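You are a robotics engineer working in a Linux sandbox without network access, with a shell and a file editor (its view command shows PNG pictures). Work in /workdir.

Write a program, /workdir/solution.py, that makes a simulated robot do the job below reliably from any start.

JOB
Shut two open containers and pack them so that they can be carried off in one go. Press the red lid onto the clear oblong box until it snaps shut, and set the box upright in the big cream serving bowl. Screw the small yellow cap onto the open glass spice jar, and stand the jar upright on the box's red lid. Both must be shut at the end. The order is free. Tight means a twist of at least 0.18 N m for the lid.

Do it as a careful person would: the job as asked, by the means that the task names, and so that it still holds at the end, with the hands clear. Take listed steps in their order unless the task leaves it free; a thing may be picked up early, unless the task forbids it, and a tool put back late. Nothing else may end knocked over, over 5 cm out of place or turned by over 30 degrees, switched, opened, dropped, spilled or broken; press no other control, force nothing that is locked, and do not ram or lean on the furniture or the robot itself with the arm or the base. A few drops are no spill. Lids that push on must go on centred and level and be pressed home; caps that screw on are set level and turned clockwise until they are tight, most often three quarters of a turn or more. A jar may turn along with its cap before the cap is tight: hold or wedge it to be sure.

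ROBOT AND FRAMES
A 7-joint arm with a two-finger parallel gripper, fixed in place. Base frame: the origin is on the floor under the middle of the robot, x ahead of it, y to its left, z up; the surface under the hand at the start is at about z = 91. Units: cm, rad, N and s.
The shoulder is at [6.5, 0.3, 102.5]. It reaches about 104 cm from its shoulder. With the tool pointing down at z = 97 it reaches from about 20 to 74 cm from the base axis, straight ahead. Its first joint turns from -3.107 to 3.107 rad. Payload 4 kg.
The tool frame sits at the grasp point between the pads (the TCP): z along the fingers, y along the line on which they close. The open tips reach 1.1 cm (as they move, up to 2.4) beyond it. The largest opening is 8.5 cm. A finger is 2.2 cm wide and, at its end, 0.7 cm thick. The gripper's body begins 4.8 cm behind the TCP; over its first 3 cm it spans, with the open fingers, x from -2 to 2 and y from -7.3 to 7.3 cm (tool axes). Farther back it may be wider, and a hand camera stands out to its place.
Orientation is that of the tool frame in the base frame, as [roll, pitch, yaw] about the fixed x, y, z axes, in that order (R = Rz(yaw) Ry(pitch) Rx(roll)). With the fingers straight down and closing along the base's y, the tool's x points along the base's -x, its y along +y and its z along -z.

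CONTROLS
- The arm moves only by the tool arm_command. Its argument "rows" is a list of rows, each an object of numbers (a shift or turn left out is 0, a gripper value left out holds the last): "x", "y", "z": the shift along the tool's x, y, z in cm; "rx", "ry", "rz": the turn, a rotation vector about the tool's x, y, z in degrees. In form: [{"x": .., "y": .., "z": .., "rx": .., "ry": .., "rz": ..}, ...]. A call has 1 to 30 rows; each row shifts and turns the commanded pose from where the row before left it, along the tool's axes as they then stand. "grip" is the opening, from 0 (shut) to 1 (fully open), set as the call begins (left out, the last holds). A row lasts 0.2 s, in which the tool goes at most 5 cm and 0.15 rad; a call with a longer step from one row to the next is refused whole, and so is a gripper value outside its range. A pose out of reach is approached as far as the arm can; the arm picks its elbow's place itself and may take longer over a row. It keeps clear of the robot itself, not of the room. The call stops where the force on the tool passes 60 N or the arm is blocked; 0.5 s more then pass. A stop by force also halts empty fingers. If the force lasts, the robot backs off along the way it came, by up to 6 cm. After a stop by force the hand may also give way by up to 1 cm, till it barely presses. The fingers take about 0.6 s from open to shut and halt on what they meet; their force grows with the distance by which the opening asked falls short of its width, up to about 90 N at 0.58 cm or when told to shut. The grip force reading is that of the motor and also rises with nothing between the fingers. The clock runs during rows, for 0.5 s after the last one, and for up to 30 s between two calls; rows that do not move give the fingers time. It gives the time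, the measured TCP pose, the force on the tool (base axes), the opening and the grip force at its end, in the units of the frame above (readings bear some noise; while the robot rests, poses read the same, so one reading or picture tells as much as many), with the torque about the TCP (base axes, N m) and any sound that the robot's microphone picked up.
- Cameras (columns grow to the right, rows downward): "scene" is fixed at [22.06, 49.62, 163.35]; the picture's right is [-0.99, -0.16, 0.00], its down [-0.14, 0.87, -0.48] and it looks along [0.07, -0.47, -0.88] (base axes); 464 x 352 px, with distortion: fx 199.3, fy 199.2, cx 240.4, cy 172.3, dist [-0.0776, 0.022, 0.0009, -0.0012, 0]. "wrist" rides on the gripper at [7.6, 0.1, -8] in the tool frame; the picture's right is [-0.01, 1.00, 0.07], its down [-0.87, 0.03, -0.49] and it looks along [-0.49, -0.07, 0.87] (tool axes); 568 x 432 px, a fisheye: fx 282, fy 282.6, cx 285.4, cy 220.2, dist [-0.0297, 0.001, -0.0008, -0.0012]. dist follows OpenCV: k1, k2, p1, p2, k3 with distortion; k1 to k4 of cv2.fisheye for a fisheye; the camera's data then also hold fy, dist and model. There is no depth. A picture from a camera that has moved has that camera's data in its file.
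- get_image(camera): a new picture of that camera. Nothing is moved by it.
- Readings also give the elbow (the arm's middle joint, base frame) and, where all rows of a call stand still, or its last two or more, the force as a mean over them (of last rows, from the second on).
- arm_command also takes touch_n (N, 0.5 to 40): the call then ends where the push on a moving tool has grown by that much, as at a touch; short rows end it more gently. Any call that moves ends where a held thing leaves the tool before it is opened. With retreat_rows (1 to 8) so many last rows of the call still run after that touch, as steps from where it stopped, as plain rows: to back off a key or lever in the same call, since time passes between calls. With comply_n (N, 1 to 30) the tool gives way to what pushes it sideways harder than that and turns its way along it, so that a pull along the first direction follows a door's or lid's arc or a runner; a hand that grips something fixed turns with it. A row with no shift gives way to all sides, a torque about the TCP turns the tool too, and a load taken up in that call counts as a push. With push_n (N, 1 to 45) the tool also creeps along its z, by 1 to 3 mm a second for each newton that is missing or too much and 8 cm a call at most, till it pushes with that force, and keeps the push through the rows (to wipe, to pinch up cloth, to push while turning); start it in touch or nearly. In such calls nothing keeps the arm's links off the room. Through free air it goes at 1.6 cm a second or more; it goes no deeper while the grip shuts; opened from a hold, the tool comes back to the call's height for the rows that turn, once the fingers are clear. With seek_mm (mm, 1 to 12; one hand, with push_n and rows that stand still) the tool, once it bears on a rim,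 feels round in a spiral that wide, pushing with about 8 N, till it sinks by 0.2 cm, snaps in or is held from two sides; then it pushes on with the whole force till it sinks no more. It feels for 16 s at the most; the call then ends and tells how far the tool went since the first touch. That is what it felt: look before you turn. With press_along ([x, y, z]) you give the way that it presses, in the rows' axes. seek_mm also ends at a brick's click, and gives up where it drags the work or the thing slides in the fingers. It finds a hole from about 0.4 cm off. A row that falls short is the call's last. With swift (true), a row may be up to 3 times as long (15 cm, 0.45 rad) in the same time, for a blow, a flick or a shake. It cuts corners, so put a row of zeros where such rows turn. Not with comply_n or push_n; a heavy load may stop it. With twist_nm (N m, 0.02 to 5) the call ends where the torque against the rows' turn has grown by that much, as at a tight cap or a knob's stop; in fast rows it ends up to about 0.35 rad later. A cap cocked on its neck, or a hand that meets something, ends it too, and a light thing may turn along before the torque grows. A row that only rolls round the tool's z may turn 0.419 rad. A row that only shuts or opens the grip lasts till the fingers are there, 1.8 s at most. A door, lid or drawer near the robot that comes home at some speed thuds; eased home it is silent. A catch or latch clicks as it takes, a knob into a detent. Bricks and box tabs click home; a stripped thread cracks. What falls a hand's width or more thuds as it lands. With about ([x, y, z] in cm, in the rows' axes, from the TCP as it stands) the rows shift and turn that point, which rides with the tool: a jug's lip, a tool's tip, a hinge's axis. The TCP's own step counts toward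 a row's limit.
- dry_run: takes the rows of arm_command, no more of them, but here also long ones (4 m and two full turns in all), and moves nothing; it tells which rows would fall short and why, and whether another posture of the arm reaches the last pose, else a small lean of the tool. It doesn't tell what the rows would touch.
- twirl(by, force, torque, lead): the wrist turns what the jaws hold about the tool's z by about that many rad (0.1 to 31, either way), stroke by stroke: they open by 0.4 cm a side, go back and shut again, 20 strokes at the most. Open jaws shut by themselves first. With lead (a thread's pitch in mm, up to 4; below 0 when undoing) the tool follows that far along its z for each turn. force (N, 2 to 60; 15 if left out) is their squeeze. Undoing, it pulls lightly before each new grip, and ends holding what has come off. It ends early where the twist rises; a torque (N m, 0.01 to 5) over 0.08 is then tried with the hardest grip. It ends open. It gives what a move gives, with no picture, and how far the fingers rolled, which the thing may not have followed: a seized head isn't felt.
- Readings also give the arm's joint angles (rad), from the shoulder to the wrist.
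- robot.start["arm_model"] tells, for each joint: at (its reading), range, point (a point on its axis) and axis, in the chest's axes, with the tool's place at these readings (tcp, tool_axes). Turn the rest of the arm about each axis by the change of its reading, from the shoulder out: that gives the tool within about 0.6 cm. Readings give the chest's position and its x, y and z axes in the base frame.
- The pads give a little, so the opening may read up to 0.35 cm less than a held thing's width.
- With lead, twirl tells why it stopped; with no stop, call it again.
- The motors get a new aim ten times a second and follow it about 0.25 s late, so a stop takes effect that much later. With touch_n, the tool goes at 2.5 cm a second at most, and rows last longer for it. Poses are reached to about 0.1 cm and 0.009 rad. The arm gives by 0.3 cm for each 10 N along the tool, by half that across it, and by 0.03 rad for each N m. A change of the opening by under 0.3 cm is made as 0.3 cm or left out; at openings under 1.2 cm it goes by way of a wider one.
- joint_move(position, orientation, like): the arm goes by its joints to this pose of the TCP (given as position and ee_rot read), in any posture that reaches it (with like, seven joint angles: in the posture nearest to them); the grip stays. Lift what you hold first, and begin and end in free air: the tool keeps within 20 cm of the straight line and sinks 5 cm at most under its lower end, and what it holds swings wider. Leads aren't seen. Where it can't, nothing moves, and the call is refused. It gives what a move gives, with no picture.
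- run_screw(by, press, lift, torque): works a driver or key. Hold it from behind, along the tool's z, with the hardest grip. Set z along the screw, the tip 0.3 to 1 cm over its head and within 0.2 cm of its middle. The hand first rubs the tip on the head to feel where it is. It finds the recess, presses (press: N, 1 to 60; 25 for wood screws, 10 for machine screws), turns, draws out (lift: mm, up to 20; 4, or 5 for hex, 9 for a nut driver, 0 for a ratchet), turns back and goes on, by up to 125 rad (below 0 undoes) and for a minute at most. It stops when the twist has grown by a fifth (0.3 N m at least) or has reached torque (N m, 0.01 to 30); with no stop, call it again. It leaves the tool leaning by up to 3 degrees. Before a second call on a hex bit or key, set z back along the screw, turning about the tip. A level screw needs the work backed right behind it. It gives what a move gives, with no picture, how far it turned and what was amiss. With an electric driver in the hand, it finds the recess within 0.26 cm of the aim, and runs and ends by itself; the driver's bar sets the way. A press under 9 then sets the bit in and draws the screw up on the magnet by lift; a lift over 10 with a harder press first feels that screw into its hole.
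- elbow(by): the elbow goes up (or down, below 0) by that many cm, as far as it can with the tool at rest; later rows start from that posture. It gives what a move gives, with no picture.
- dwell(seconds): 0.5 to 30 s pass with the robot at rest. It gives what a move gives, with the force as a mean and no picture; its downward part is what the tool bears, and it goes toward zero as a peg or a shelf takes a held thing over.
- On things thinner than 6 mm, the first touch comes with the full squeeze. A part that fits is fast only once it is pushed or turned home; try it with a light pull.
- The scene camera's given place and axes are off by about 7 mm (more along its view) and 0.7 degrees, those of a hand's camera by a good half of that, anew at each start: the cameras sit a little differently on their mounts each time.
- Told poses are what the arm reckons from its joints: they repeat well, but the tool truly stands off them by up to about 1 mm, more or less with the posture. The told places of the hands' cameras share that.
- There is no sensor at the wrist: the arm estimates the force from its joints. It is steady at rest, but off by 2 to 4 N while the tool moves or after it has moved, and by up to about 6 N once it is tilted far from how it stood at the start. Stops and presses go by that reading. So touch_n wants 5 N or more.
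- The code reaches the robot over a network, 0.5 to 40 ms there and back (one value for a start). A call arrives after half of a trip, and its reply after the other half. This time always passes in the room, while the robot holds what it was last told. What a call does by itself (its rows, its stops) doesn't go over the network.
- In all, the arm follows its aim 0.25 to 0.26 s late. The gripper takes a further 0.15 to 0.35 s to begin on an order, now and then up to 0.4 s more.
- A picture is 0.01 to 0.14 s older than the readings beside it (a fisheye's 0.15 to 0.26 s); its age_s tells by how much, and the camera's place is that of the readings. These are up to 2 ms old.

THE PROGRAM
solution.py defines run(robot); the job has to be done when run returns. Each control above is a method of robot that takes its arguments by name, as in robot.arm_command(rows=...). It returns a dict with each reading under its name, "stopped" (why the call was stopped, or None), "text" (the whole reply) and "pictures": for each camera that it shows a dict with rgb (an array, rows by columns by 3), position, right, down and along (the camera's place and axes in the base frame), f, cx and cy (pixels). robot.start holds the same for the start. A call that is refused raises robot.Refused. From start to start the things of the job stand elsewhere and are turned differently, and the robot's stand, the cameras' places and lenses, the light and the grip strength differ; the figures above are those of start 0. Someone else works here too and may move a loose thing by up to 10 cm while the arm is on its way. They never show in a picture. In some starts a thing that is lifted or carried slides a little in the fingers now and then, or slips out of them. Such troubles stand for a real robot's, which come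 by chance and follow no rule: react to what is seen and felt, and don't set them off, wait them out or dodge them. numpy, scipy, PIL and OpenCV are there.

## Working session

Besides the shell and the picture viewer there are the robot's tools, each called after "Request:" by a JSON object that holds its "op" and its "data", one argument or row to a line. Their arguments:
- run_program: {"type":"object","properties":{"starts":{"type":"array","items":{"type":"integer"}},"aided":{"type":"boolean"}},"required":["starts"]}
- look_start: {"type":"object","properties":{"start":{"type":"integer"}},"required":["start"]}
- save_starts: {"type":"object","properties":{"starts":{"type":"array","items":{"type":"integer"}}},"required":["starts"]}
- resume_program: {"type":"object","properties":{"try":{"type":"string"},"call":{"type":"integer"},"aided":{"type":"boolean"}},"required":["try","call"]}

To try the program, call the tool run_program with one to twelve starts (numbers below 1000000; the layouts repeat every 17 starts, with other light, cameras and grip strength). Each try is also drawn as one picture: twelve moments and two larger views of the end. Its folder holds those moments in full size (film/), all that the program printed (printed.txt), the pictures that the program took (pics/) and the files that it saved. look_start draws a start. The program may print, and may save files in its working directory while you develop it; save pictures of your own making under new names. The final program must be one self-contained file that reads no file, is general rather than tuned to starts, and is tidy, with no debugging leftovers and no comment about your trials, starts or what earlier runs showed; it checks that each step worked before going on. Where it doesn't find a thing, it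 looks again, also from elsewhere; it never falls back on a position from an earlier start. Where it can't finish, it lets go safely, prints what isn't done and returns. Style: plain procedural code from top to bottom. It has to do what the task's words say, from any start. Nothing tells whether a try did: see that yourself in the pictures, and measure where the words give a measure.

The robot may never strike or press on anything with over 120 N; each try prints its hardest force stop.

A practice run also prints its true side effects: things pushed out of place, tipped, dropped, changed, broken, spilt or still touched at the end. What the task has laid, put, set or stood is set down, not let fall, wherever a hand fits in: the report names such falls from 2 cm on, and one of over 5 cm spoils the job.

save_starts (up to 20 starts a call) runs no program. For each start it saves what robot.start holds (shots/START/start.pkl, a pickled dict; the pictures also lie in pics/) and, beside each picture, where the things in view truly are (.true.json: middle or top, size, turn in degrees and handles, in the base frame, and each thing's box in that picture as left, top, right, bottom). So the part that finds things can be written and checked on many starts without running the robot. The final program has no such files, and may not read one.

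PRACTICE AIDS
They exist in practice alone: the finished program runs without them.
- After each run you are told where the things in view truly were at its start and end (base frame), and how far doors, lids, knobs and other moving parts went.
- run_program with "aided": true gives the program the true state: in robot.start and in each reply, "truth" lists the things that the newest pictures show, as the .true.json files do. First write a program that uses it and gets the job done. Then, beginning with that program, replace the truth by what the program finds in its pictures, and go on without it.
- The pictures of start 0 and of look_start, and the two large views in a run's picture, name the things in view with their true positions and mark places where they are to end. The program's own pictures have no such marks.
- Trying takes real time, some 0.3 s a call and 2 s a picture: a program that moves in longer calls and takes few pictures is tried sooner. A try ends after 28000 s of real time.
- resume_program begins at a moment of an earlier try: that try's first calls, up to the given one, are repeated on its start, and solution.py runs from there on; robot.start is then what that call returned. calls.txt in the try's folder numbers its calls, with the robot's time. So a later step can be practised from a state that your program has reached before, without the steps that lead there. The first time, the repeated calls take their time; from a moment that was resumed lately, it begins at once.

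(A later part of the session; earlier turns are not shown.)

```bash
cd /workdir && cat dev/hook.py && cat dev/build.sh && wc -l src/*.py
```

```text
import pickle, time, sys, io
np.set_printoptions(precision=2, suppress=True, linewidth=220)
DEV = {"truth": {}, "pics": [], "reply": None}
DEV_NAMES = {"food box": "box", "cumin jar": "jar", "serving bowl": "bowl"}

def dev_truth(reply):
    for t in reply.get("truth") or []:
        if "centre" not in t or "size" not in t: continue
        n = t["name"]
        if n == "lid": n = "lid" if max(t["size"]) > 8 else "cap"
        n = DEV_NAMES.get(n, n)
        old = DEV["truth"].get(n)
        if old and (n in SHAPE or n in ("salt shaker", "pepper mill")) and apart(np.array(old["centre"]), np.array(t["centre"])) > 1.6 and arm.get("held") not in (n, {"box": "lid", "jar": "cap"}.get(n, "")):
            print("   MOVED", n, old["centre"], old["yaw"], "->", t["centre"], t["yaw"], t["tilt"], "t", DEV["reply"]["t"], "tcp", arm["tcp"])
        if n == arm.get("held"):
            off = (np.array(t["centre"]) - arm["tcp"]) @ arm["tool"]
            if DEV.get("off") is not None and np.linalg.norm(off - DEV["off"]) > 0.22: print("   SLID", n, off - DEV["off"], "tilt", t["tilt"], "t", DEV["reply"]["t"], "w", arm["width"])
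            DEV["off"] = off
        if not arm.get("held"): DEV["off"] = None
        DEV["truth"][n] = t

def dev_reply(reply):
    DEV["reply"] = reply
    dev_truth(reply)
    e = dev_extra(reply)
    if any("touch" not in x and "asked" not in x for x in e): print("   !! t", reply["t"], e)

def dev_extra(r):
    return [l[:200] for l in r['text'].split('\n') if l.split(':')[0] not in ('t','position','ee_rot','wrist_force','moment','width','grasp_force','joint angles','elbow','chest position','chest axes',"joints allow a turn about the tool's z of") and not l.startswith(("mean", "stops so"))]

def dev_start(robot):
    DEV["out"] = sys.stdout; sys.stdout = DEV["log"] = io.StringIO()
    get = robot.get_image
    def get_image(**kw):
        r = get(**kw); dev_truth(r); return r
    robot.get_image = get_image

def dev_picture(picture, load):
    DEV["pics"].append(dict(pic=picture, p=arm["tcp"], R=arm["tool"], w=arm["width"], load=load, truth=dict(DEV["truth"]),
                            things={k: v.copy() for k, v in things.items()}, tall=dict(tall), held=arm["held"], hold=arm.get("hold"),
                            mount=world["mount"].copy(), counter=world["counter"], t=DEV["reply"]["t"],
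                            stack=[f.name for f in __import__("traceback").extract_stack()][-6:-2]))

def dev_unmoved(kind):
    t = DEV["truth"].get(kind)
    return t is not None and apart(np.array(t["centre"]), things[kind]) < 0.7

def dev_pose(tag, kind, pose):
    t = DEV["truth"].get(kind)
    if t is None: print(" #%d" % len(DEV["pics"]), tag, kind, pose); return
    print(" #%d" % len(DEV["pics"]), tag, kind, pose[:3], "err", np.r_[(pose[:3] - [*t["centre"][:2], t["foot_top_z"][1]]) @ turned(UP, pose[3]), wrap(pose[3] - t["yaw"], 180) * (kind in ("lid", "box"))], pose[4:], "tilt", t["tilt"])

def dev_fit(stage):
    T = DEV["truth"]
    if "lid" in T and "box" in T:
        print("   stage", stage, (np.array(T["lid"]["centre"]) - [*T["box"]["centre"][:2], T["box"]["foot_top_z"][1] - 0.84]) @ axes_of(things["box"]), wrap(T["lid"]["yaw"] - T["box"]["yaw"], 180), T["lid"]["tilt"], "box", T["box"]["centre"], T["box"]["tilt"], arm["width"])

def dev_state(tag):
    r = DEV["reply"]
    near = [(k, t["centre"], t["yaw"], t["tilt"]) for k, t in DEV["truth"].items() if k in SHAPE and apart(np.array(t["centre"]), arm["tcp"]) < 9]
    print(" ", tag, "t", r["t"], arm["tcp"] - [0, 0, world["counter"]], "F", r["wrist_force"], "Mz", r["moment"][2], "w", r["width"], "q7 %.0f" % arm["roll"], *near, (r["stopped"] or "")[:45])

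def dev_end():
    pickle.dump(DEV["pics"], open("views.pkl", "wb"))
    sys.stdout = DEV["out"]; text = DEV["log"].getvalue(); open("log.txt", "w").write(text)
    print("\n".join([l[:170] for l in text.split("\n") if any(k in l for k in ("TROUBLE", "MOVED", "SLID", "CHECK", "Done", "Not done"))][:25]))
    print("end t", DEV["reply"]["t"], "pictures", len(DEV["pics"]), "cpu %.0f" % time.process_time())

dev_run = run
def run(robot):
    dev_start(robot)
    try: dev_run(robot)
    except SystemExit: print("TROUBLE gave up (dev)")
    finally: dev_end()
#!/bin/sh
cd /workdir
if [ "$1" = final ]; then cat src/*.py | grep -v '#D$' > solution.py; else cat src/*.py dev/hook.py $2 > solution.py; fi
python -m py_compile solution.py && wc -l solution.py
  147 src/1_head.py
  278 src/2_vision.py
  175 src/3_motion.py
  144 src/4_look.py
  240 src/5_job.py
  163 src/6_jar.py
   78 src/7_box.py
   80 src/9_run.py
 1305 total
```

```bash
cd /workdir && cat src/1_head.py src/3_motion.py src/4_look.py
```

```text
"""Shut the food box and the spice jar, then stack bowl, box and jar.

Lengths are in cm and angles in degrees.
A thing's pose is [x, y, z of its top, yaw, roll, pitch, extra half length, extra half width].
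A hand pose is the pair (TCP, tool axes). A hold is a hand pose in the held thing's own axes,
with the opening to come with and the width to be gripped.
Once shut, the box goes by its lid and the jar by its cap, which are easier to see.
"""
from collections import namedtuple
from itertools import groupby, product

import cv2
import numpy as np
from scipy.optimize import least_squares
from scipy.spatial.transform import Rotation
from scipy.stats import theilslopes

UP = np.array([0.0, 0.0, 1.0])
SHOULDER = np.array([6.5, 0.3, 102.5])
UPPER_ARM, FOREARM, HAND = 42.1, 31.4, 31.0
FULL_OPENING = 8.5

# Outlines as half length, half width and corner radius; heights of the tops over the counter.
SHAPE = {"lid": (8.42, 4.86, 2.95), "box": (7.85, 4.22, 2.35), "cap": (1.85, 1.85, 1.85),
         "jar": (1.6, 1.6, 1.6), "bowl": (12.4, 12.4, 12.4)}
HEIGHT = {"lid": 2.68, "box": 6.05, "cap": 1.8, "jar": 10.0, "bowl": 9.9}
SHUT_BOX, SHUT_JAR = 6.76, 10.35
BOX_IN_BOWL = 2.35          # how high over the counter the bowl's wall bears the box
SKIRT, TAB = 1.68, 1.0      # depth of the lid's skirt, and of its two end tabs below that
RIM, RECESS = 1.2, 0.37     # width of the lid's raised rim, and depth of the flat inside it
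FLOOR = 0.35                # height of the box's floor
FLANGE = 0.45               # how far the box's bright flange lies under its top
SPICE = 3.0                 # how far under the jar's lip the spice shows
TALLEST = 19                # clutter is mapped up to this height

Hold = namedtuple("Hold", "place axes opening width")

arm = {}       # the newest readings, and what the hand holds
things = {}    # each thing's pose
tall = {}      # each thing's present height from foot to top
world = {}     # the counter's height and edge, the clutter on it, and the camera's mount


class Trouble(Exception):
    """A step did not work."""


# ---------------------------------------------------------------- geometry

def turned(axis, angle):
    return Rotation.from_rotvec(np.asarray(axis, float) * np.radians(angle)).as_matrix()


def heading(angle):
    return np.array([np.cos(np.radians(angle)), np.sin(np.radians(angle)), 0.0])


def bearing(vector):
    return np.degrees(np.arctan2(vector[1], vector[0]))


def wrap(angle, period=360.0):
    return (angle + period / 2) % period - period / 2


def apart(a, b):
    """The level distance between places."""
    return np.linalg.norm(a[..., :2] - b[..., :2], axis=-1)


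def upright(place, top, yaw=0.0):
    return np.r_[place[:2], top, yaw, 0, 0, 0, 0]


def axes_of(pose):
    return Rotation.from_euler("xyz", [pose[4], pose[5], pose[3]], degrees=True).as_matrix()


def pose_from(top, axes):
    roll, pitch, yaw = Rotation.from_matrix(axes).as_euler("xyz", degrees=True)
    return np.r_[top, yaw, roll, pitch, 0, 0]


def tilt_of(pose):
    return np.degrees(np.arccos(min(axes_of(pose)[2, 2], 1.0)))


def pointing(yaw, lean=0.0):
    """Tool axes with the camera towards yaw and the fingers down, or leaning that way."""
    return turned(UP, yaw) @ turned((0, 1, 0), -lean) @ np.diag([1.0, -1.0, -1.0])


def hand_on(pose, hold, lift=0.0):
    """Where the hand is when it has this hold on a thing at this pose."""
    axes = axes_of(pose)
    return pose[:3] + axes @ hold.place + lift * UP, axes @ hold.axes


def hold_of(pose):
    """The hold that the hand, as it stands, has on a thing at this pose."""
    axes = axes_of(pose)
    return arm["hold"]._replace(place=(arm["tcp"] - pose[:3]) @ axes, axes=axes.T @ arm["tool"])


def held_pose(tcp, tool):
    """Where the held thing is when the hand is here."""
    axes = tool @ arm["hold"].axes.T
    return pose_from(tcp - axes @ arm["hold"].place, axes)


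def tip_reach(width):
    """How far the finger tips stand beyond the TCP at this opening."""
    return np.sqrt(5.75 ** 2 - (width / 2 - 0.55) ** 2) - 3.38


def ring(kind, count=72):
    """Evenly spaced points and outward normals of a thing's outline, in its own axes."""
    a, b, r = SHAPE[kind]
    angle = np.radians(np.arange(0.25, 361, 0.5))
    normal = np.c_[np.cos(angle), np.sin(angle)]
    dense = np.sign(normal) * [a - r, b - r] + r * normal
    run = np.r_[0, np.cumsum(np.linalg.norm(np.diff(dense, axis=0), axis=1))]
    at = np.linspace(0, run[720], count, endpoint=False)
    x, y, nx, ny = (np.interp(at, run, column) for column in np.c_[dense, normal].T)
    return np.c_[x, y, 0 * x], np.c_[nx, ny, 0 * x]


def shell(kind, pose):
    """Points all over a thing's outer wall."""
    points, normals = ring(kind, 12 if kind in ("cap", "jar") else 48)
    flare = {"bowl": 0.1, "lid": 0.1, "jar": 0.55}.get(kind, 0.3)
    taper = {"bowl": 7.0, "box": 1.2, "lid": 0.2 * tall[kind]}.get(kind, 0.0)
    rings = [points + (flare - taper * share ** 3) * normals - share * tall[kind] * UP
             for share in np.linspace(0, 1, 6)]
    return pose[:3] + np.vstack(rings) @ axes_of(pose).T


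def outside_of(kind, pose, points):
    """How far points lie outside a thing's outline, seen from above."""
    a, b, r = SHAPE[kind]
    over = np.abs((points - pose[:3]) @ turned(UP, pose[3]))[..., :2] - [a - r, b - r]
    return np.linalg.norm(np.maximum(over, 0), axis=-1) + np.minimum(over.max(-1), 0) - r


def from_edge(points):
    """How far points lie behind the counter's front edge."""
    return points[..., 0] - np.polyval(world["edge"], points[..., 1])


# ---------------------------------------------------------------- reach and room

def posture(tcp, tool):
    """The arm's stretch, the wrist's bend and the hand's roll at this hand pose, with the elbow up."""
    wrist = tcp - HAND * tool[:, 2] - SHOULDER
    stretch = np.linalg.norm(wrist)
    kink = np.arccos(np.clip((stretch ** 2 + FOREARM ** 2 - UPPER_ARM ** 2) / (2 * FOREARM * stretch), -1, 1))
    forearm = turned(heading(bearing(wrist) + 90), np.degrees(kink)) @ wrist / stretch @ tool
    return stretch, np.degrees(np.arccos(forearm[2])), bearing(forearm)


def strain(tcp, tool):
    """0 where the arm reaches with ease, 1 near its limits, and growing fast beyond them."""
    stretch, bend, roll = posture(tcp, tool)
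    return max((stretch - 68) / 4, (bend - 105) / 8, (25 - bend) / 10, (abs(roll) - 110) / 40, 0) ** 4


def obstacles(*without):
    return np.vstack([world["clutter"]] + [shell(k, pose) for k, pose in things.items() if k not in without])


def room(tcp, tool, width, points):
    """How far the hand stays from these points."""
    half = width / 2
    low = np.array([(-1.1, -half - 1.4, -2), (-2, -max(half + 3.3, 5), -7.5), (-5.7, -4.2, -17), (-4.5, -4.5, -30)])
    high = np.c_[(1.1, 2, 10.3, 4.5), -low[:, 1], (tip_reach(width), tip_reach(width) - 3.2, -7.5, -17)]
    local = ((points[apart(points, tcp) < 26] - tcp) @ tool)[:, None]
    return np.linalg.norm(local - np.clip(local, low, high), axis=2).min(initial=9.0)


def room_for(kind, pose, points):
    """How far a thing at this pose stays from these points."""
    over = np.maximum(pose[2] - tall[kind] - points[:, 2], 0)
    return np.hypot(np.maximum(outside_of(kind, pose, points) - 0.4, 0), 1.5 * over).min(initial=9.0)


def crowding(gap):
    return max(3.0 - gap, 0) ** 3 / 4


def crowded(tcp, tool, points):
    """What speaks against the hand and its load being here, among these points."""
    cost = crowding(room(tcp, tool, arm["width"], points))
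    if arm["held"]:
        load = held_pose(tcp, tool)
        cost += crowding(room_for(arm["held"], load, points)) + 0.1 * max(5 - from_edge(load), 0)
    return cost


def awkwardness(pose, hold, points, lift):
    """What speaks against coming down from this height to this hold on a thing."""
    hands = [hand_on(pose, hold, height) for height in (0, lift)]
    return strain(*hands[1]) + crowding(min(room(*hand, hold.opening, points) for hand in hands))


def within_reach(tcp, tool):
    """The hand pose drawn in towards the robot as far as need be."""
    while posture(tcp, tool)[0] > 71.5 and apart(tcp, SHOULDER) > 20:
        tcp = tcp - 0.25 * heading(bearing(tcp - SHOULDER))
    return tcp, tool


def swing(start, goal, step, bow=0.0):
    """Hand poses that ease from start to goal round the robot, without winding the wrist past its stop."""
    ends = np.array([(bearing(tcp - SHOULDER), apart(tcp, SHOULDER), tcp[2]) for tcp, _ in (start, goal)])
    yaws = [end[0] + wrap(bearing(tool[:, 1]) + 90 - end[0]) for end, (_, tool) in zip(ends, (start, goal))]
    spin = yaws[1] - yaws[0]
    rest = Rotation.from_matrix(start[1].T @ turned(UP, -spin) @ goal[1]).as_rotvec(degrees=True)
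    length = 1.15 * np.linalg.norm(goal[0] - start[0]) + 2 * abs(bow)
    count = int(max(length / step, (abs(spin) + np.linalg.norm(rest)) / 6.3)) + 1
    even = np.arange(1, count + 1) / count
    poses = []
    for share in 0.5 * even + 0.25 * (1 - np.cos(np.pi * even)):
        angle, radius, height = ends[0] + share * (ends[1] - ends[0])
        place = SHOULDER + (radius + bow * np.sin(np.pi * share)) * heading(angle)
        poses.append((np.r_[place[:2], height], turned(UP, share * spin) @ start[1] @ turned(rest, share)))
    return poses


def route(goal):
    """A low way to the goal that keeps the hand and its load clear, and the load over the counter."""
    start, held = (arm["tcp"], arm["tool"]), arm["held"]
    points, step = obstacles(held), 2.0 if held else 3.2
    lowest = min(start[0][2], goal[0][2])
    lifts = np.arange(1.5, max(world["counter"] + TALLEST + 12 - lowest, 2), 1.5)
    best, least = None, np.inf
    for cost, lift, bow in sorted((0.2 * lift + 0.1 * abs(bow), lift, bow) for lift in lifts for bow in (0, -5, -10, 5)):
        if cost >= least:
            break
        first, last = (within_reach(np.r_[tcp[:2], max(tcp[2], lowest + lift)], tool) for tcp, tool in (start, goal))
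        poses = swing(start, first, step) + swing(first, last, step, bow) + swing(last, goal, step)
        for tcp, tool in poses:
            stretch, bend, _ = posture(tcp, tool)
            cost += crowded(tcp, tool, points) + 5 * max(stretch - 72, 0) + max(bend - 116, 0)
            if cost >= least:
                break
        if cost < least:
            best, least = poses, cost
    return best


# ---------------------------------------------------------------- moving

def read(reply):
    arm.update(tcp=np.array(reply["position"], float), tool=Rotation.from_euler("xyz", reply["ee_rot"]).as_matrix(),
               width=min(reply["width"], FULL_OPENING), push=reply["wrist_force"][2],
               roll=np.degrees(reply["joint angles"][6]))
    dev_reply(reply) #D
    return reply


def follow(robot, poses, **options):
    """Move through hand poses, one row each. Tells whether a touch that was asked for ended the move."""
    rows, tcp, tool = [], arm["tcp"], arm["tool"]
    for next_tcp, next_tool in poses:
        turn = Rotation.from_matrix(tool.T @ next_tool).as_rotvec(degrees=True)
        rows.append(dict(zip(("x", "y", "z", "rx", "ry", "rz"), np.r_[(next_tcp - tcp) @ tool, turn].tolist())))
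        tcp, tool = next_tcp, next_tool
    for first in range(0, len(rows), 30):
        stopped = read(robot.arm_command(rows=rows[first:first + 30], **options))["stopped"]
        if stopped and "touch_n" in options and "asked" in stopped:
            return True
        if stopped:
            raise Trouble(stopped)
    return False


def glide(robot, tcp, tool=None, step=1.0, **options):
    """Move in a straight line."""
    turn = np.zeros(3) if tool is None else Rotation.from_matrix(arm["tool"].T @ tool).as_rotvec(degrees=True)
    count = int(max(np.linalg.norm(tcp - arm["tcp"]) / step, np.linalg.norm(turn) / min(8 * step, 8))) + 1
    return follow(robot, [(arm["tcp"] + share * (tcp - arm["tcp"]), arm["tool"] @ turned(turn, share))
                          for share in np.arange(1, count + 1) / count], **options)


def settle(robot, tcp, tool, within):
    """Move to a hand pose nearby and correct what the joints' friction leaves of the way."""
    glide(robot, tcp, tool, 0.5)
    for _ in range(20):
        if np.all(np.abs(tcp - arm["tcp"]) <= within):
            break
        if arm["push"] > 12:
            raise Trouble("something is in the hand's way")
        glide(robot, arm["tcp"] + 0.8 * (tcp - arm["tcp"]))


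def travel(robot, tcp, tool):
    for _ in range(2):
        follow(robot, route((tcp, tool)) + [(tcp, tool)])
        if np.linalg.norm(tcp - arm["tcp"]) < 1 and np.trace(tool.T @ arm["tool"]) > 2.995:
            return
    raise Trouble("the arm fell short of its aim")


def rise(robot, height, step=1.0):
    glide(robot, *within_reach(arm["tcp"] + height * UP, arm["tool"]), step)


def feel(robot, way, step=0.06, force=5):
    """Go this way slowly till something bears the hand, and tell whether it did."""
    return glide(robot, arm["tcp"] + way, step=step, touch_n=force)


def ease_off(robot):
    """Take back a push, so that the hand does not plunge when it lets go."""
    for _ in range(8):
        if arm["push"] < 5:
            break
        read(robot.arm_command(rows=[{"z": -0.035 * arm["push"]}] * 2))


def set_opening(robot, width):
    read(robot.arm_command(rows=[{}], grip=float(np.clip(width / FULL_OPENING, 0, 1))))


# ---------------------------------------------------------------- looking

AREA = ((35, -62), (86, 55))
# The hand's bearing and distance from the shoulder, its lean and its turn for each picture of the counter.
SURVEY = ((36, 44, 17, 0), (12, 44, 17, 0), (-12, 44, 17, 0), (-36, 44, 17, 0), (-36, 58, 17, -65),
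          (-8, 58, 17, -65), (-24, 68, 30, 0), (-2, 68, 30, 0), (-4, 58, 17, 65), (26, 58, 17, 65))
SLACK = {"lid": (2, 2, 2, 10, 5, 5, 0.2, 0.2), "box": (1, 1, 0, 5, 0, 0, 0.2, 0.2), "cap": (2, 2, 0, 0, 0, 0, 0.1, 0.1),
         "jar": (0.5, 0.5, 0, 0, 0, 0, 0, 0), "bowl": (2, 2, 1, 0, 0, 0, 0.4, 0.4)}
LEAST_SCORE = {"lid": 0.4, "box": 0.4, "cap": 0.4, "jar": 0.28, "bowl": 0.55}
LEAST_SHARE = {"lid": 0.75, "box": 0.5, "cap": 0.55, "jar": 0.4, "bowl": 0.6}


def snap(robot):
    load = shell(arm["held"], held_pose(arm["tcp"], arm["tool"])) if arm["held"] else None
    picture = robot.get_image(camera="wrist")["pictures"]["wrist"]
    dev_picture(picture, load) #D
    return make_view(picture, arm["tcp"], arm["tool"], arm["width"], load)


def leaning(angle, lean, turn):
    return pointing(angle, lean) @ turned(UP, -turn)


def unwind(robot):
    """Bring the arm high over the counter into a posture with the elbow up and the wrist in mid range."""
    rise(robot, max(world["counter"] + 30 - arm["tcp"][2], 0), 3.0)
    angle = bearing(arm["tcp"] - SHOULDER)
    place = np.r_[(SHOULDER + 42 * heading(angle))[:2], world["counter"] + 30]
    read(robot.joint_move(position=place.tolist(), like=[float(np.radians(angle)), 0.3, 0, 1.3, 0, 1.5, 0],
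                          orientation=Rotation.from_matrix(pointing(angle, 15)).as_euler("xyz").tolist()))


def survey(robot, shift=0):
    """Pictures of the whole counter."""
    unwind(robot)
    views = []
    for angle, radius, lean, turn in SURVEY:
        place = SHOULDER + radius * heading(angle + shift)
        travel(robot, np.r_[place[:2], world["counter"] + 28], leaning(angle + shift, lean, turn))
        views.append(snap(robot))
    return views


def look_at(robot, kind, turn):
    """A picture from close above a thing, aimed past whatever the hand holds."""
    target, points = things[kind][:3] - tall[kind] / 2 * UP, obstacles(arm["held"])
    angle, lowest = bearing(target - SHOULDER), max(world["counter"] + 22.5, things[kind][2] + 11 + SHAPE[kind][0] / 2)
    eye, sight = np.array([8.0, 0.0, -8.0]), np.array([-0.42 if kind == "jar" else -0.16, 0.0, 1.0])
    if arm["held"]:
        lowest += tall[arm["held"]]
        sight[:2] = 0, -0.11 * ((held_pose(arm["tcp"], arm["tool"])[:3] - arm["tcp"]) @ arm["tool"])[1]
    options = []
    for height, lean in product(lowest + np.arange(0, 12, 2), range(0, 60, 3)):
        tool = leaning(angle, lean, turn)
        tcp = target - tool @ (eye + sight * (target[2] - height - tool[2] @ eye) / (tool[2] @ sight))
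        options.append((0.05 * height + 0.02 * lean + strain(tcp, tool) + crowded(tcp, tool, points), tcp, tool))
    travel(robot, *min(options, key=lambda option: option[0])[1:])
    return snap(robot)


def taken_places(kind):
    """Places where a pale or brown thing can't be, as another thing stands there."""
    return [(things["bowl"], SHAPE["bowl"][0])] if kind in ("box", "jar") else []


def refine(kind, pose, views):
    """The thing's exact pose near this rough one, or None if its outline isn't there."""
    spans = (1.5, 0.9, 0.5, 0.3) if kind == "lid" else (0.7, 0.5, 0.3)
    found, _, share = fit({kind: pose}, {kind: SLACK[kind]}, views, spans)
    dev_pose("refine share %.2f" % share[kind], kind, found[kind]) #D
    return found[kind] if share[kind] > LEAST_SHARE[kind] else None


def spot(kind, views):
    """The thing's pose if the pictures show it anywhere near where it is expected, or None."""
    guess = things[kind]
    pose, score = search(kind, views, guess[:2] - 13, guess[:2] + 13, guess[2], taken_places(kind))
    print("   spot", kind, round(score, 2)) #D
    return refine(kind, pose, views) if score > LEAST_SCORE[kind] else None


def locate(robot, kind):
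    """Look closely at a thing from two sides. Where it isn't found, survey the counter anew."""
    ruled_out = []
    for attempt in range(5):
        turn = (70 if arm["roll"] > 0 else -70) * (1 - 0.08 * attempt)
        guess, pose = things[kind], spot(kind, [look_at(robot, kind, turn), look_at(robot, kind, -turn)])
        if pose is None:
            print("TROUBLE lost sight of", kind, DEV["truth"].get(kind)) #D
            if attempt: raise SystemExit #D
            views = survey(robot, 6 * (-1) ** attempt)
            things[kind] = search(kind, views, *AREA, world["counter"] + tall[kind], taken_places(kind) + ruled_out)[0]
            ruled_out.append((things[kind], 5))
            map_counter(views)
            continue
        things[kind] = pose
        if apart(pose, guess) < 4:
            return pose
    raise Trouble(f"the {kind} is nowhere to be seen")


def still_there(kind, view):
    """Whether this picture shows the thing where it was last seen."""
    known = things[kind]
    if kind == "jar":
        there = search(kind, [view], known[:2] - 0.6, known[:2] + 0.7, known[2])[1] > LEAST_SCORE[kind]
    else:
        pose = refine(kind, known, [view])
        there = pose is not None and apart(pose, known) < 0.6 and abs(wrap(pose[3] - known[3])) < 2.5
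    if there != dev_unmoved(kind) and DEV["truth"] or not there: print("CHECK", there, kind, "truly unmoved" if dev_unmoved(kind) else "truly moved") #D
    return there


def take_stock(robot):
    """Find the things, the counter and the clutter, and how the camera sits on the hand."""
    for shift in (0, 6, -6):
        views = survey(robot, shift)
        rough = {kind: search(kind, views, *AREA, world["counter"] + HEIGHT[kind])[0] for kind in ("lid", "cap", "bowl")}
        slack = {kind: (2, 2, 2, SLACK[kind][3], 0, 0, *SLACK[kind][6:]) for kind in rough}
        found, mount, share = fit(rough, slack, views, (1.5, 0.9, 0.5, 0.3), (0.4, 0.4, 0.4, 0.5, 0.5, 0.5))
        if share["lid"] > 0.7:
            things.update(found)
            world.update(mount=mount, counter=found["lid"][2] - HEIGHT["lid"])
            for kind in ("box", "jar"):
                things[kind] = search(kind, views, *AREA, world["counter"] + HEIGHT[kind], taken_places(kind))[0]
            map_counter(views)
            set_counter(world["counter"])
            for kind in things: dev_pose("survey", kind, things[kind]) #D
            for kind in ("jar", "box"):
                locate(robot, kind)
            return
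    raise Trouble("the lid is nowhere to be seen")


def set_counter(height):
    """Take over a better measure of the counter's height."""
    change = height - world["counter"]
    world["counter"] = height
    world["mount"][2] -= change
    world["clutter"][:, 2] += change
    for kind, pose in things.items():
        pose[2] = height + tall[kind]
```

```bash
cd /workdir && cat src/5_job.py src/6_jar.py
```

```text
# ---------------------------------------------------------------- taking and putting

HOVER = 2.0
SQUEEZE = 0.2
BY_CAP = Hold(0.75 * UP, pointing(0), 6.0, 3.85)


def by_body(height, lean=0.0):
    """A hold on the glass jar, this far under its top."""
    return Hold(-height * UP, pointing(0, lean), 7.5, 4.25)


def holds_on(kind):
    """The holds by which a thing can be carried, each with what speaks against it."""
    if kind == "lid":
        across, height = RIM / 2 - SHAPE["lid"][1], tip_reach(0) - RECESS + 0.06
        return [(0.3 * abs(along), Hold(np.array([along, across, height]), pointing(yaw), 2.5, RIM))
                for along in (0, -2, 2) for yaw in (0, 180)]
    if kind == "box":
        walls = (((0, -4.1, -0.3), 0), ((7.7, 0, -0.3), 90))
        return [(0.01 * (lean + yaw), Hold(np.array(place), pointing(yaw + turn, lean), 3.0, 0.6))
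                for place, yaw in walls for turn in (0, 180) for lean in (0, 15, 30)]
    if tall[kind] > 5:
        return [(0.01 * abs(lean - 30), by_body(tall[kind] - 6.3, lean)) for lean in (15, 30, 45)]
    return [(0.05 * abs(lean), BY_CAP._replace(place=BY_CAP.place + 0.015 * abs(lean) * UP, axes=pointing(0, lean)))
            for lean in (0, -18, 18)]


def handiest(pose, every, hold, points, lift=HOVER):
    """Of a thing's like-looking turns, the one that suits this hold best, with what speaks against it."""
    options = []
    for turn in range(0, 360, every):
        alike = pose_from(pose[:3], axes_of(pose) @ turned(UP, turn))
        roll = posture(*hand_on(alike, hold))[2]
        options.append((awkwardness(alike, hold, points, lift) + 0.002 * abs(roll), alike))
    return min(options, key=lambda option: option[0])


def choose(kind, goal, support=None):
    """The best hold by which to bring a thing to its goal, and both its poses turned to suit."""
    every, options = 180 if kind in ("lid", "box") else 15, []
    for cost, hold in holds_on(kind):
        taking, start = handiest(things[kind], every, hold, obstacles(kind))
        putting, end = handiest(goal, every if support else 15, hold, obstacles(kind, support), 2 * HOVER)
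        options.append((cost + taking + putting, hold, start, end))
    print("   choose", kind, [round(float(o[0]), 1) for o in options]) #D
    return min(options, key=lambda option: option[0])[1:]


def close_on(robot, kind, hold):
    """Grip firmly enough to carry the thing, but not with all force."""
    if kind != "lid":
        set_opening(robot, 0)
        if abs(arm["width"] - hold.width) > 0.35:
            raise Trouble(f"the fingers missed the {kind}")
        hold = hold._replace(width=arm["width"])
        set_opening(robot, hold.width + 0.4)
    set_opening(robot, hold.width - SQUEEZE)
    arm.update(held=kind, hold=hold, taken_from=things[kind].copy())
    print("   gripped", kind, hold.width, arm["width"], DEV["reply"]["grasp_force"]) #D
    check_hold()


def gripping():
    return arm["width"] > arm["hold"].width - 0.6 * SQUEEZE


def check_hold():
    if not gripping():
        raise Trouble(f"the {arm['held']} slipped out of the fingers")


def fingertip(place, *without):
    """Tool axes, as near to upright as the arm reaches, with which to press on a place."""
    above, options = upright(place, place[2] + tip_reach(0), bearing(arm["tool"][:, 0])), []
    for lean in (0, 6, 12, 20):
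        hold = Hold(np.zeros(3), pointing(0, lean), 0.0, 0.0)
        cost, pose = handiest(above, 15, hold, obstacles(*without))
        options.append((cost + 0.1 * lean, hand_on(pose, hold)[1]))
    return min(options, key=lambda option: option[0])[1]


def touch_top(robot, kind, tool=None):
    """Touch the middle of the lid or the cap with shut fingers, and tell its height over the counter."""
    pose, normal = things[kind], axes_of(things[kind])[:, 2]
    tool = fingertip(pose, kind, "box") if tool is None else tool
    tcp = pose[:3] - tip_reach(0) * tool[:, 2] + (1.1 * abs(normal @ tool[:, 0]) - RECESS * (kind == "lid")) * normal
    set_opening(robot, 0)
    travel(robot, tcp + (HOVER + RECESS) * normal, tool)
    if kind == "lid" and not still_there(kind, snap(robot)):
        raise Trouble("the lid has moved")
    settle(robot, tcp + 1.2 * normal, tool, 0.15)
    if not feel(robot, -2.6 * normal):
        raise Trouble(f"the {kind} was not felt")
    pose[:3] += normal * (normal @ (arm["tcp"] - tcp))
    dev_state("touch %s %.2f" % (kind, pose[2] - world["counter"])) #D
    return pose[2] - world["counter"]


def pinch_rim(robot, hold):
    """Take the lid by its raised rim. The rim is so low that its height is felt first."""
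    touch_top(robot, "lid", hand_on(things["lid"], hold)[1])
    tcp, tool = hand_on(things["lid"], hold)
    glide(robot, arm["tcp"] - 1.2 * tool[:, 2])
    set_opening(robot, hold.opening)
    settle(robot, tcp - tool[:, 2], tool, 0.1)
    settle(robot, tcp, tool, (0.12, 0.12, 0.03))
    close_on(robot, "lid", hold)


def clear_of(hold):
    """How far the hand has to be drawn back for its fingers to be clear of the thing."""
    return (tip_reach(0) - hold.place[2] + 1.0) / -hold.axes[2, 2]


def reach_round(robot, kind, hold):
    """Come down on a thing with open fingers."""
    set_opening(robot, hold.opening)
    tcp, tool = hand_on(things[kind], hold)
    travel(robot, tcp - clear_of(hold) * tool[:, 2], tool)
    if not still_there(kind, snap(robot)):
        raise Trouble(f"the {kind} has moved")
    if glide(robot, tcp, tool, 0.45, touch_n=10):
        raise Trouble(f"the hand met something on its way to the {kind}")
    settle(robot, tcp, tool, 0.1)


def release(robot):
    """Open the fingers and draw them back."""
    ease_off(robot)
    pose = held_pose(arm["tcp"], arm["tool"])
    things[arm["held"]], arm["held"] = upright(pose, pose[2], pose[3]), None
    set_opening(robot, arm["hold"].opening)
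    glide(robot, *within_reach(arm["tcp"] - clear_of(arm["hold"]) * arm["tool"][:, 2], arm["tool"]))
    dev_state("released") #D


def see_hold(view):
    """Measure how the lid or the cap has slid and swung in the fingers."""
    kind, hold = arm["held"], arm["hold"]
    view = dict(view, open=open_sight(view, arm["tcp"], arm["width"], None))
    pose = held_pose(arm["tcp"], arm["tool"])
    slack = (1, 1, 0.3, 1, 3, 3, 0, 0) if kind == "lid" else (0.2, 0.2, 1, 0, 1, 1, 0, 0)
    found, _, share = fit({kind: pose}, {kind: slack}, [view], (1.5, 0.9, 0.5, 0.3))
    dev_pose("in hand share %.2f" % share[kind], kind, found[kind]); dev_pose("   expected", kind, pose) #D
    if share[kind] < 0.5:
        raise Trouble(f"the {kind} does not sit right in the fingers")
    found[kind][3] = pose[3]
    seen = hold_of(found[kind])
    if kind == "lid":
        arm["hold"] = seen._replace(place=np.r_[seen.place[0], hold.place[1:]])
    else:
        arm["hold"] = hold._replace(place=np.r_[hold.place[:2], seen.place[2]])


def carry(robot, pose, lift=0.0):
    if np.linalg.norm(arm["tcp"] - hand_on(arm["taken_from"], arm["hold"])[0]) < 0.5:
        rise(robot, 0.8, 0.4)
    travel(robot, *hand_on(pose, arm["hold"], lift))
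    check_hold()


def carry_over(robot, kind, pose_over):
    """Carry the held thing to its pose over another, following that one if it has been moved meanwhile."""
    for _ in range(3):
        carry(robot, pose_over())
        view = snap(robot)
        if still_there(kind, view):
            return view
        yaw = things[kind][3]
        pose = locate(robot, kind)
        things[kind] = upright(pose, pose[2], yaw + wrap(pose[3] - yaw, 180))
    raise Trouble(f"the {kind} keeps moving")


def lower(robot, goal):
    """Lower the held thing over its goal till it stands."""
    tcp, tool = hand_on(goal, arm["hold"])
    settle(robot, *within_reach(np.r_[tcp[:2], arm["tcp"][2]], tool), 0.1)
    if not feel(robot, tcp - 1.2 * UP - arm["tcp"], 0.15, 10):
        raise Trouble(f"nothing bears the {arm['held']}")
    dev_state("down") #D
    check_hold()


def put_down(robot, goal):
    carry(robot, goal, HOVER)
    lower(robot, goal)
    release(robot)


def let_go(robot):
    """After trouble, put back what is still held, or note where it fell, and draw the hand clear."""
    read(robot.dwell(seconds=1))
    ease_off(robot)
    kind = arm["held"]
    if kind and gripping():
        rise(robot, HOVER, 0.4)
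        put_down(robot, handiest(handy_place(kind, arm["taken_from"]), 15, arm["hold"], obstacles(kind))[1])
        return
    if kind:
        pose = held_pose(arm["tcp"], arm["tool"])
        things[kind], arm["held"] = upright(pose, world["counter"] + tall[kind], pose[3]), None
    set_opening(robot, arm["width"] + 1.5)
    glide(robot, *within_reach(arm["tcp"] - 3 * arm["tool"][:, 2], arm["tool"]), 0.5)


def spot_cost(kind, places):
    """What speaks against working on a thing at these places: reach, the counter's edge and things nearby."""
    points = obstacles(kind)
    needed = SHAPE[kind][0] + np.where(points[:, 2] > world["counter"] + tall[kind] + 1, 10, 6)
    lack = np.array([(needed - apart(points, place)).max() for place in places])
    return np.maximum([lack, apart(places, SHOULDER) - 56, SHAPE[kind][0] + 5 - from_edge(places)], 0).sum(0)


def handy_place(kind, near):
    """The thing's pose at the nearest place with room to work on it."""
    places = world["bare"][::3]
    place = places[np.argmin(spot_cost(kind, places) + 0.1 * apart(places, near))]
    return upright(place, world["counter"] + tall[kind], near[3])


def make_handy(robot, kind):
    hold, things[kind], goal = choose(kind, handy_place(kind, things[kind]))
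    reach_round(robot, kind, hold)
    close_on(robot, kind, hold)
    put_down(robot, goal)
    locate(robot, kind)


def feel_counter(robot):
    """Learn the counter's exact height by touching the lid that stands on it."""
    locate(robot, "lid")
    height = touch_top(robot, "lid")
    rise(robot, HOVER)
    if abs(height - HEIGHT["lid"]) > 0.8:
        raise Trouble("the lid is not as high as it looks")
    set_counter(things["lid"][2] - HEIGHT["lid"])


# ---------------------------------------------------------------- the jar

TIGHT = 0.18


def centre(robot, kind, hold):
    """Grip a round thing twice, crosswise if there is room, which tells exactly where its middle is."""
    points, options = obstacles(kind), []
    turns = [upright(things[kind], things[kind][2], yaw) for yaw in range(0, 450, 15)]
    costs = [awkwardness(pose, hold, points, HOVER) + 0.001 * abs(posture(*hand_on(pose, hold))[2]) for pose in turns]
    for first, steps in product(range(24), (6, 4, 3, 0)):
        options.append((max(costs[first:first + steps + 1]) + 0.1 * (6 - steps) ** 2, first, 15 * steps))
    cost, first, angle = min(options)
    print("centre cost", kind, round(cost, 2), angle) #D
    pose = things[kind] = turns[first]
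    reach_round(robot, kind, hold)
    for turn in sorted({0, angle}):
        arm["held"], hold = None, hold._replace(axes=pointing(turn))
        set_opening(robot, hold.opening)
        settle(robot, *hand_on(pose, hold), 0.08)
        close_on(robot, kind, hold)
        jaws = arm["tool"][:, 1]
        pose[:3] += jaws * (jaws @ (arm["tcp"] - pose[:3]))
    dev_pose("centred", kind, pose) #D
    arm["hold"] = hold_of(pose)


def lay_cap(robot):
    """Set the cap level onto the jar's neck."""
    if spot_cost("jar", locate(robot, "jar")[None, :3])[0] > 2:
        make_handy(robot, "jar")
    locate(robot, "cap")
    centre(robot, "jar", by_body(3.2))
    release(robot)
    centre(robot, "cap", BY_CAP)
    on_lip = upright(things["jar"], world["counter"] + HEIGHT["jar"] + HEIGHT["cap"])
    on_lip = handiest(on_lip, 15, arm["hold"], obstacles("jar", "cap"))[1]
    carry(robot, on_lip, HOVER)
    see_hold(snap(robot))
    settle(robot, *hand_on(on_lip, arm["hold"], 0.4), (0.04, 0.04, 0.15))
    if not feel(robot, -2.4 * UP):
        raise Trouble("the jar is not under the cap")
    dev_state("cap touch") #D
    if held_pose(arm["tcp"], arm["tool"])[2] > on_lip[2] - 0.6:
        read(robot.arm_command(rows=[{}] * 2, push_n=10, seek_mm=4))
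        dev_state("CHECK seek") #D
    check_hold()
    if held_pose(arm["tcp"], arm["tool"])[2] > on_lip[2] - 0.6:
        raise Trouble("the cap does not go onto the neck")
    release(robot)
    tall["cap"] = SHUT_JAR
    del things["jar"]


def free_sweep():
    """The yaws, from first to last, through which the hand can turn the cap clockwise where it is."""
    tcp, points = hand_on(things["cap"], BY_CAP)[0], obstacles("cap")
    yaws = bearing(tcp - SHOULDER) + np.arange(110, -111, -10)
    free = [room(tcp, pointing(yaw), BY_CAP.opening, points) > 2 for yaw in yaws]
    runs = [[yaw for yaw, _ in run] for clear, run in groupby(zip(yaws, free), lambda pair: pair[1]) if clear]
    return max(runs, key=len, default=[])


def find_cap_on_jar(robot):
    """Find the capped jar, bring it to where the cap can be turned, and feel how high its top is."""
    if apart(locate(robot, "cap"), SHOULDER) > 62 or len(free_sweep()) < 7:
        make_handy(robot, "cap")
    height = touch_top(robot, "cap")
    rise(robot, 1.2)
    return height


def screw_down(robot):
    """Run the cap down its thread, pressing the jar on the counter so that it stands still."""
    loose, yaws = find_cap_on_jar(robot), free_sweep()
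    if len(yaws) < 4:
        raise Trouble("there is no room to turn the cap")
    things["cap"][3] = yaws[0]
    reach_round(robot, "cap", BY_CAP)
    for stroke in range(int(np.ceil(400 / (yaws[0] - yaws[-1])))):
        tcp, arm["held"] = arm["tcp"], None
        set_opening(robot, BY_CAP.opening)
        follow(robot, swing((tcp, arm["tool"]), (tcp, pointing(yaws[0])), 2))
        settle(robot, tcp, pointing(yaws[0]), 0.07)
        close_on(robot, "cap", BY_CAP)
        set_opening(robot, 0)
        read(robot.arm_command(rows=[{"rz": 10.0}] * (len(yaws) - 1), push_n=30 if stroke else 18, twist_nm=0.5))
        dev_state("stroke") #D
        ease_off(robot)
    release(robot)
    if touch_top(robot, "cap") > max(SHUT_JAR + 0.12, loose - 0.15):
        raise Trouble("the cap has not run down its thread")
    rise(robot, HOVER)


def wedging(yaw, flip):
    """The hand's way for tightening. The jar leans along the box, so that it rolls on its foot
    against the side wall and jams there, while the pressure keeps the box from turning."""
    start = things["box"][:3] + (FLOOR + SHUT_JAR - HEIGHT["box"] + 0.8) * UP + BY_CAP.place + heading(yaw)
    return [(start + across * heading(yaw - 90), leaning(yaw, 6, flip + turn))
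            for across, turn in zip(np.interp(range(13), (0, 4, 12), (0, 1.8, 2.6)), range(60, -61, -10))]


def twists_along(robot, way):
    """Take the steps of this way from where the hand is aimed, and read the twist on the cap after each."""
    twists = []
    for (tcp, tool), (next_tcp, _) in zip(way, way[1:]):
        x, y, z = ((next_tcp - tcp) @ tool / 2).tolist()
        reply = read(robot.arm_command(rows=[{"x": x, "y": y, "z": z, "rz": 5.0}] * 2))
        twists.append(-arm["tool"][:, 2] @ reply["moment"])
        if reply["stopped"] or np.linalg.norm(reply["wrist_force"]) > 57:
            break
    print("   twists", np.array(twists), reply["wrist_force"]) #D
    return twists


def wedge_and_twist(robot, way, push):
    """One tightening stroke. Tells the twist that it reached, beyond what is read in free air."""
    glide(robot, *way[0], 0.5)
    idle = np.mean(twists_along(robot, way[:1] * 7))
    glide(robot, *way[0], 0.5)
    read(robot.arm_command(rows=[{}] * 10, push_n=min(push, 45), press_along=(-UP @ arm["tool"]).tolist()))
    for _ in range(3):
        read(robot.arm_command(rows=[{"z": float(np.clip(0.02 * (push - arm["push"]), 0, 0.15))}] * 2))
    twists = twists_along(robot, way)
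    dev_state("wedged") #D
    check_hold()
    ease_off(robot)
    rise(robot, 0.6)
    return np.mean(twists[-7:]) - idle


def tighten(robot):
    """Glass slides too easily on the counter, so the jar is wedged in the open box for the last twist."""
    find_box(robot)
    find_cap_on_jar(robot)
    things["cap"] = handiest(things["cap"], 15, BY_CAP, obstacles("cap"))[1]
    reach_round(robot, "cap", BY_CAP)
    close_on(robot, "cap", BY_CAP)
    home, top = things["cap"], world["counter"] + FLOOR + SHUT_JAR
    facing_out = bearing(things["box"][:3] - SHOULDER)
    carry_over(robot, "box", lambda: upright(things["box"], top + HEIGHT["box"] + 1.2, facing_out))
    lower(robot, upright(things["box"], top, facing_out))
    set_opening(robot, 0)
    points, slid = obstacles("cap", "box"), held_pose(arm["tcp"], arm["tool"])[2] - top
    ways = [wedging(things["box"][3] + turn, flip) for turn in (0, 180) for flip in (0, 180)]
    way = min(ways, key=lambda way: sum(strain(*hand) + crowding(room(*hand, BY_CAP.width, points)) for hand in way))
    way = [(tcp + slid * UP, tool) for tcp, tool in way]
    rise(robot, 0.8)
    follow(robot, swing((arm["tcp"], arm["tool"]), way[0], 1))
    for push in (45, 53, 53):
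        world["twist"] = max(world["twist"], wedge_and_twist(robot, way, push))
        print("CHECK twist %.2f" % world["twist"]) #D
        if world["twist"] > 1.6 * TIGHT:
            break
    standing = upright(things["box"], top, held_pose(arm["tcp"], arm["tool"])[3])
    lower(robot, standing)
    close_on(robot, "cap", BY_CAP)
    rise(robot, HEIGHT["box"] + 1.2)
    put_down(robot, handiest(handy_place("cap", home), 15, BY_CAP, obstacles("cap"))[1])
    locate(robot, "cap")
```

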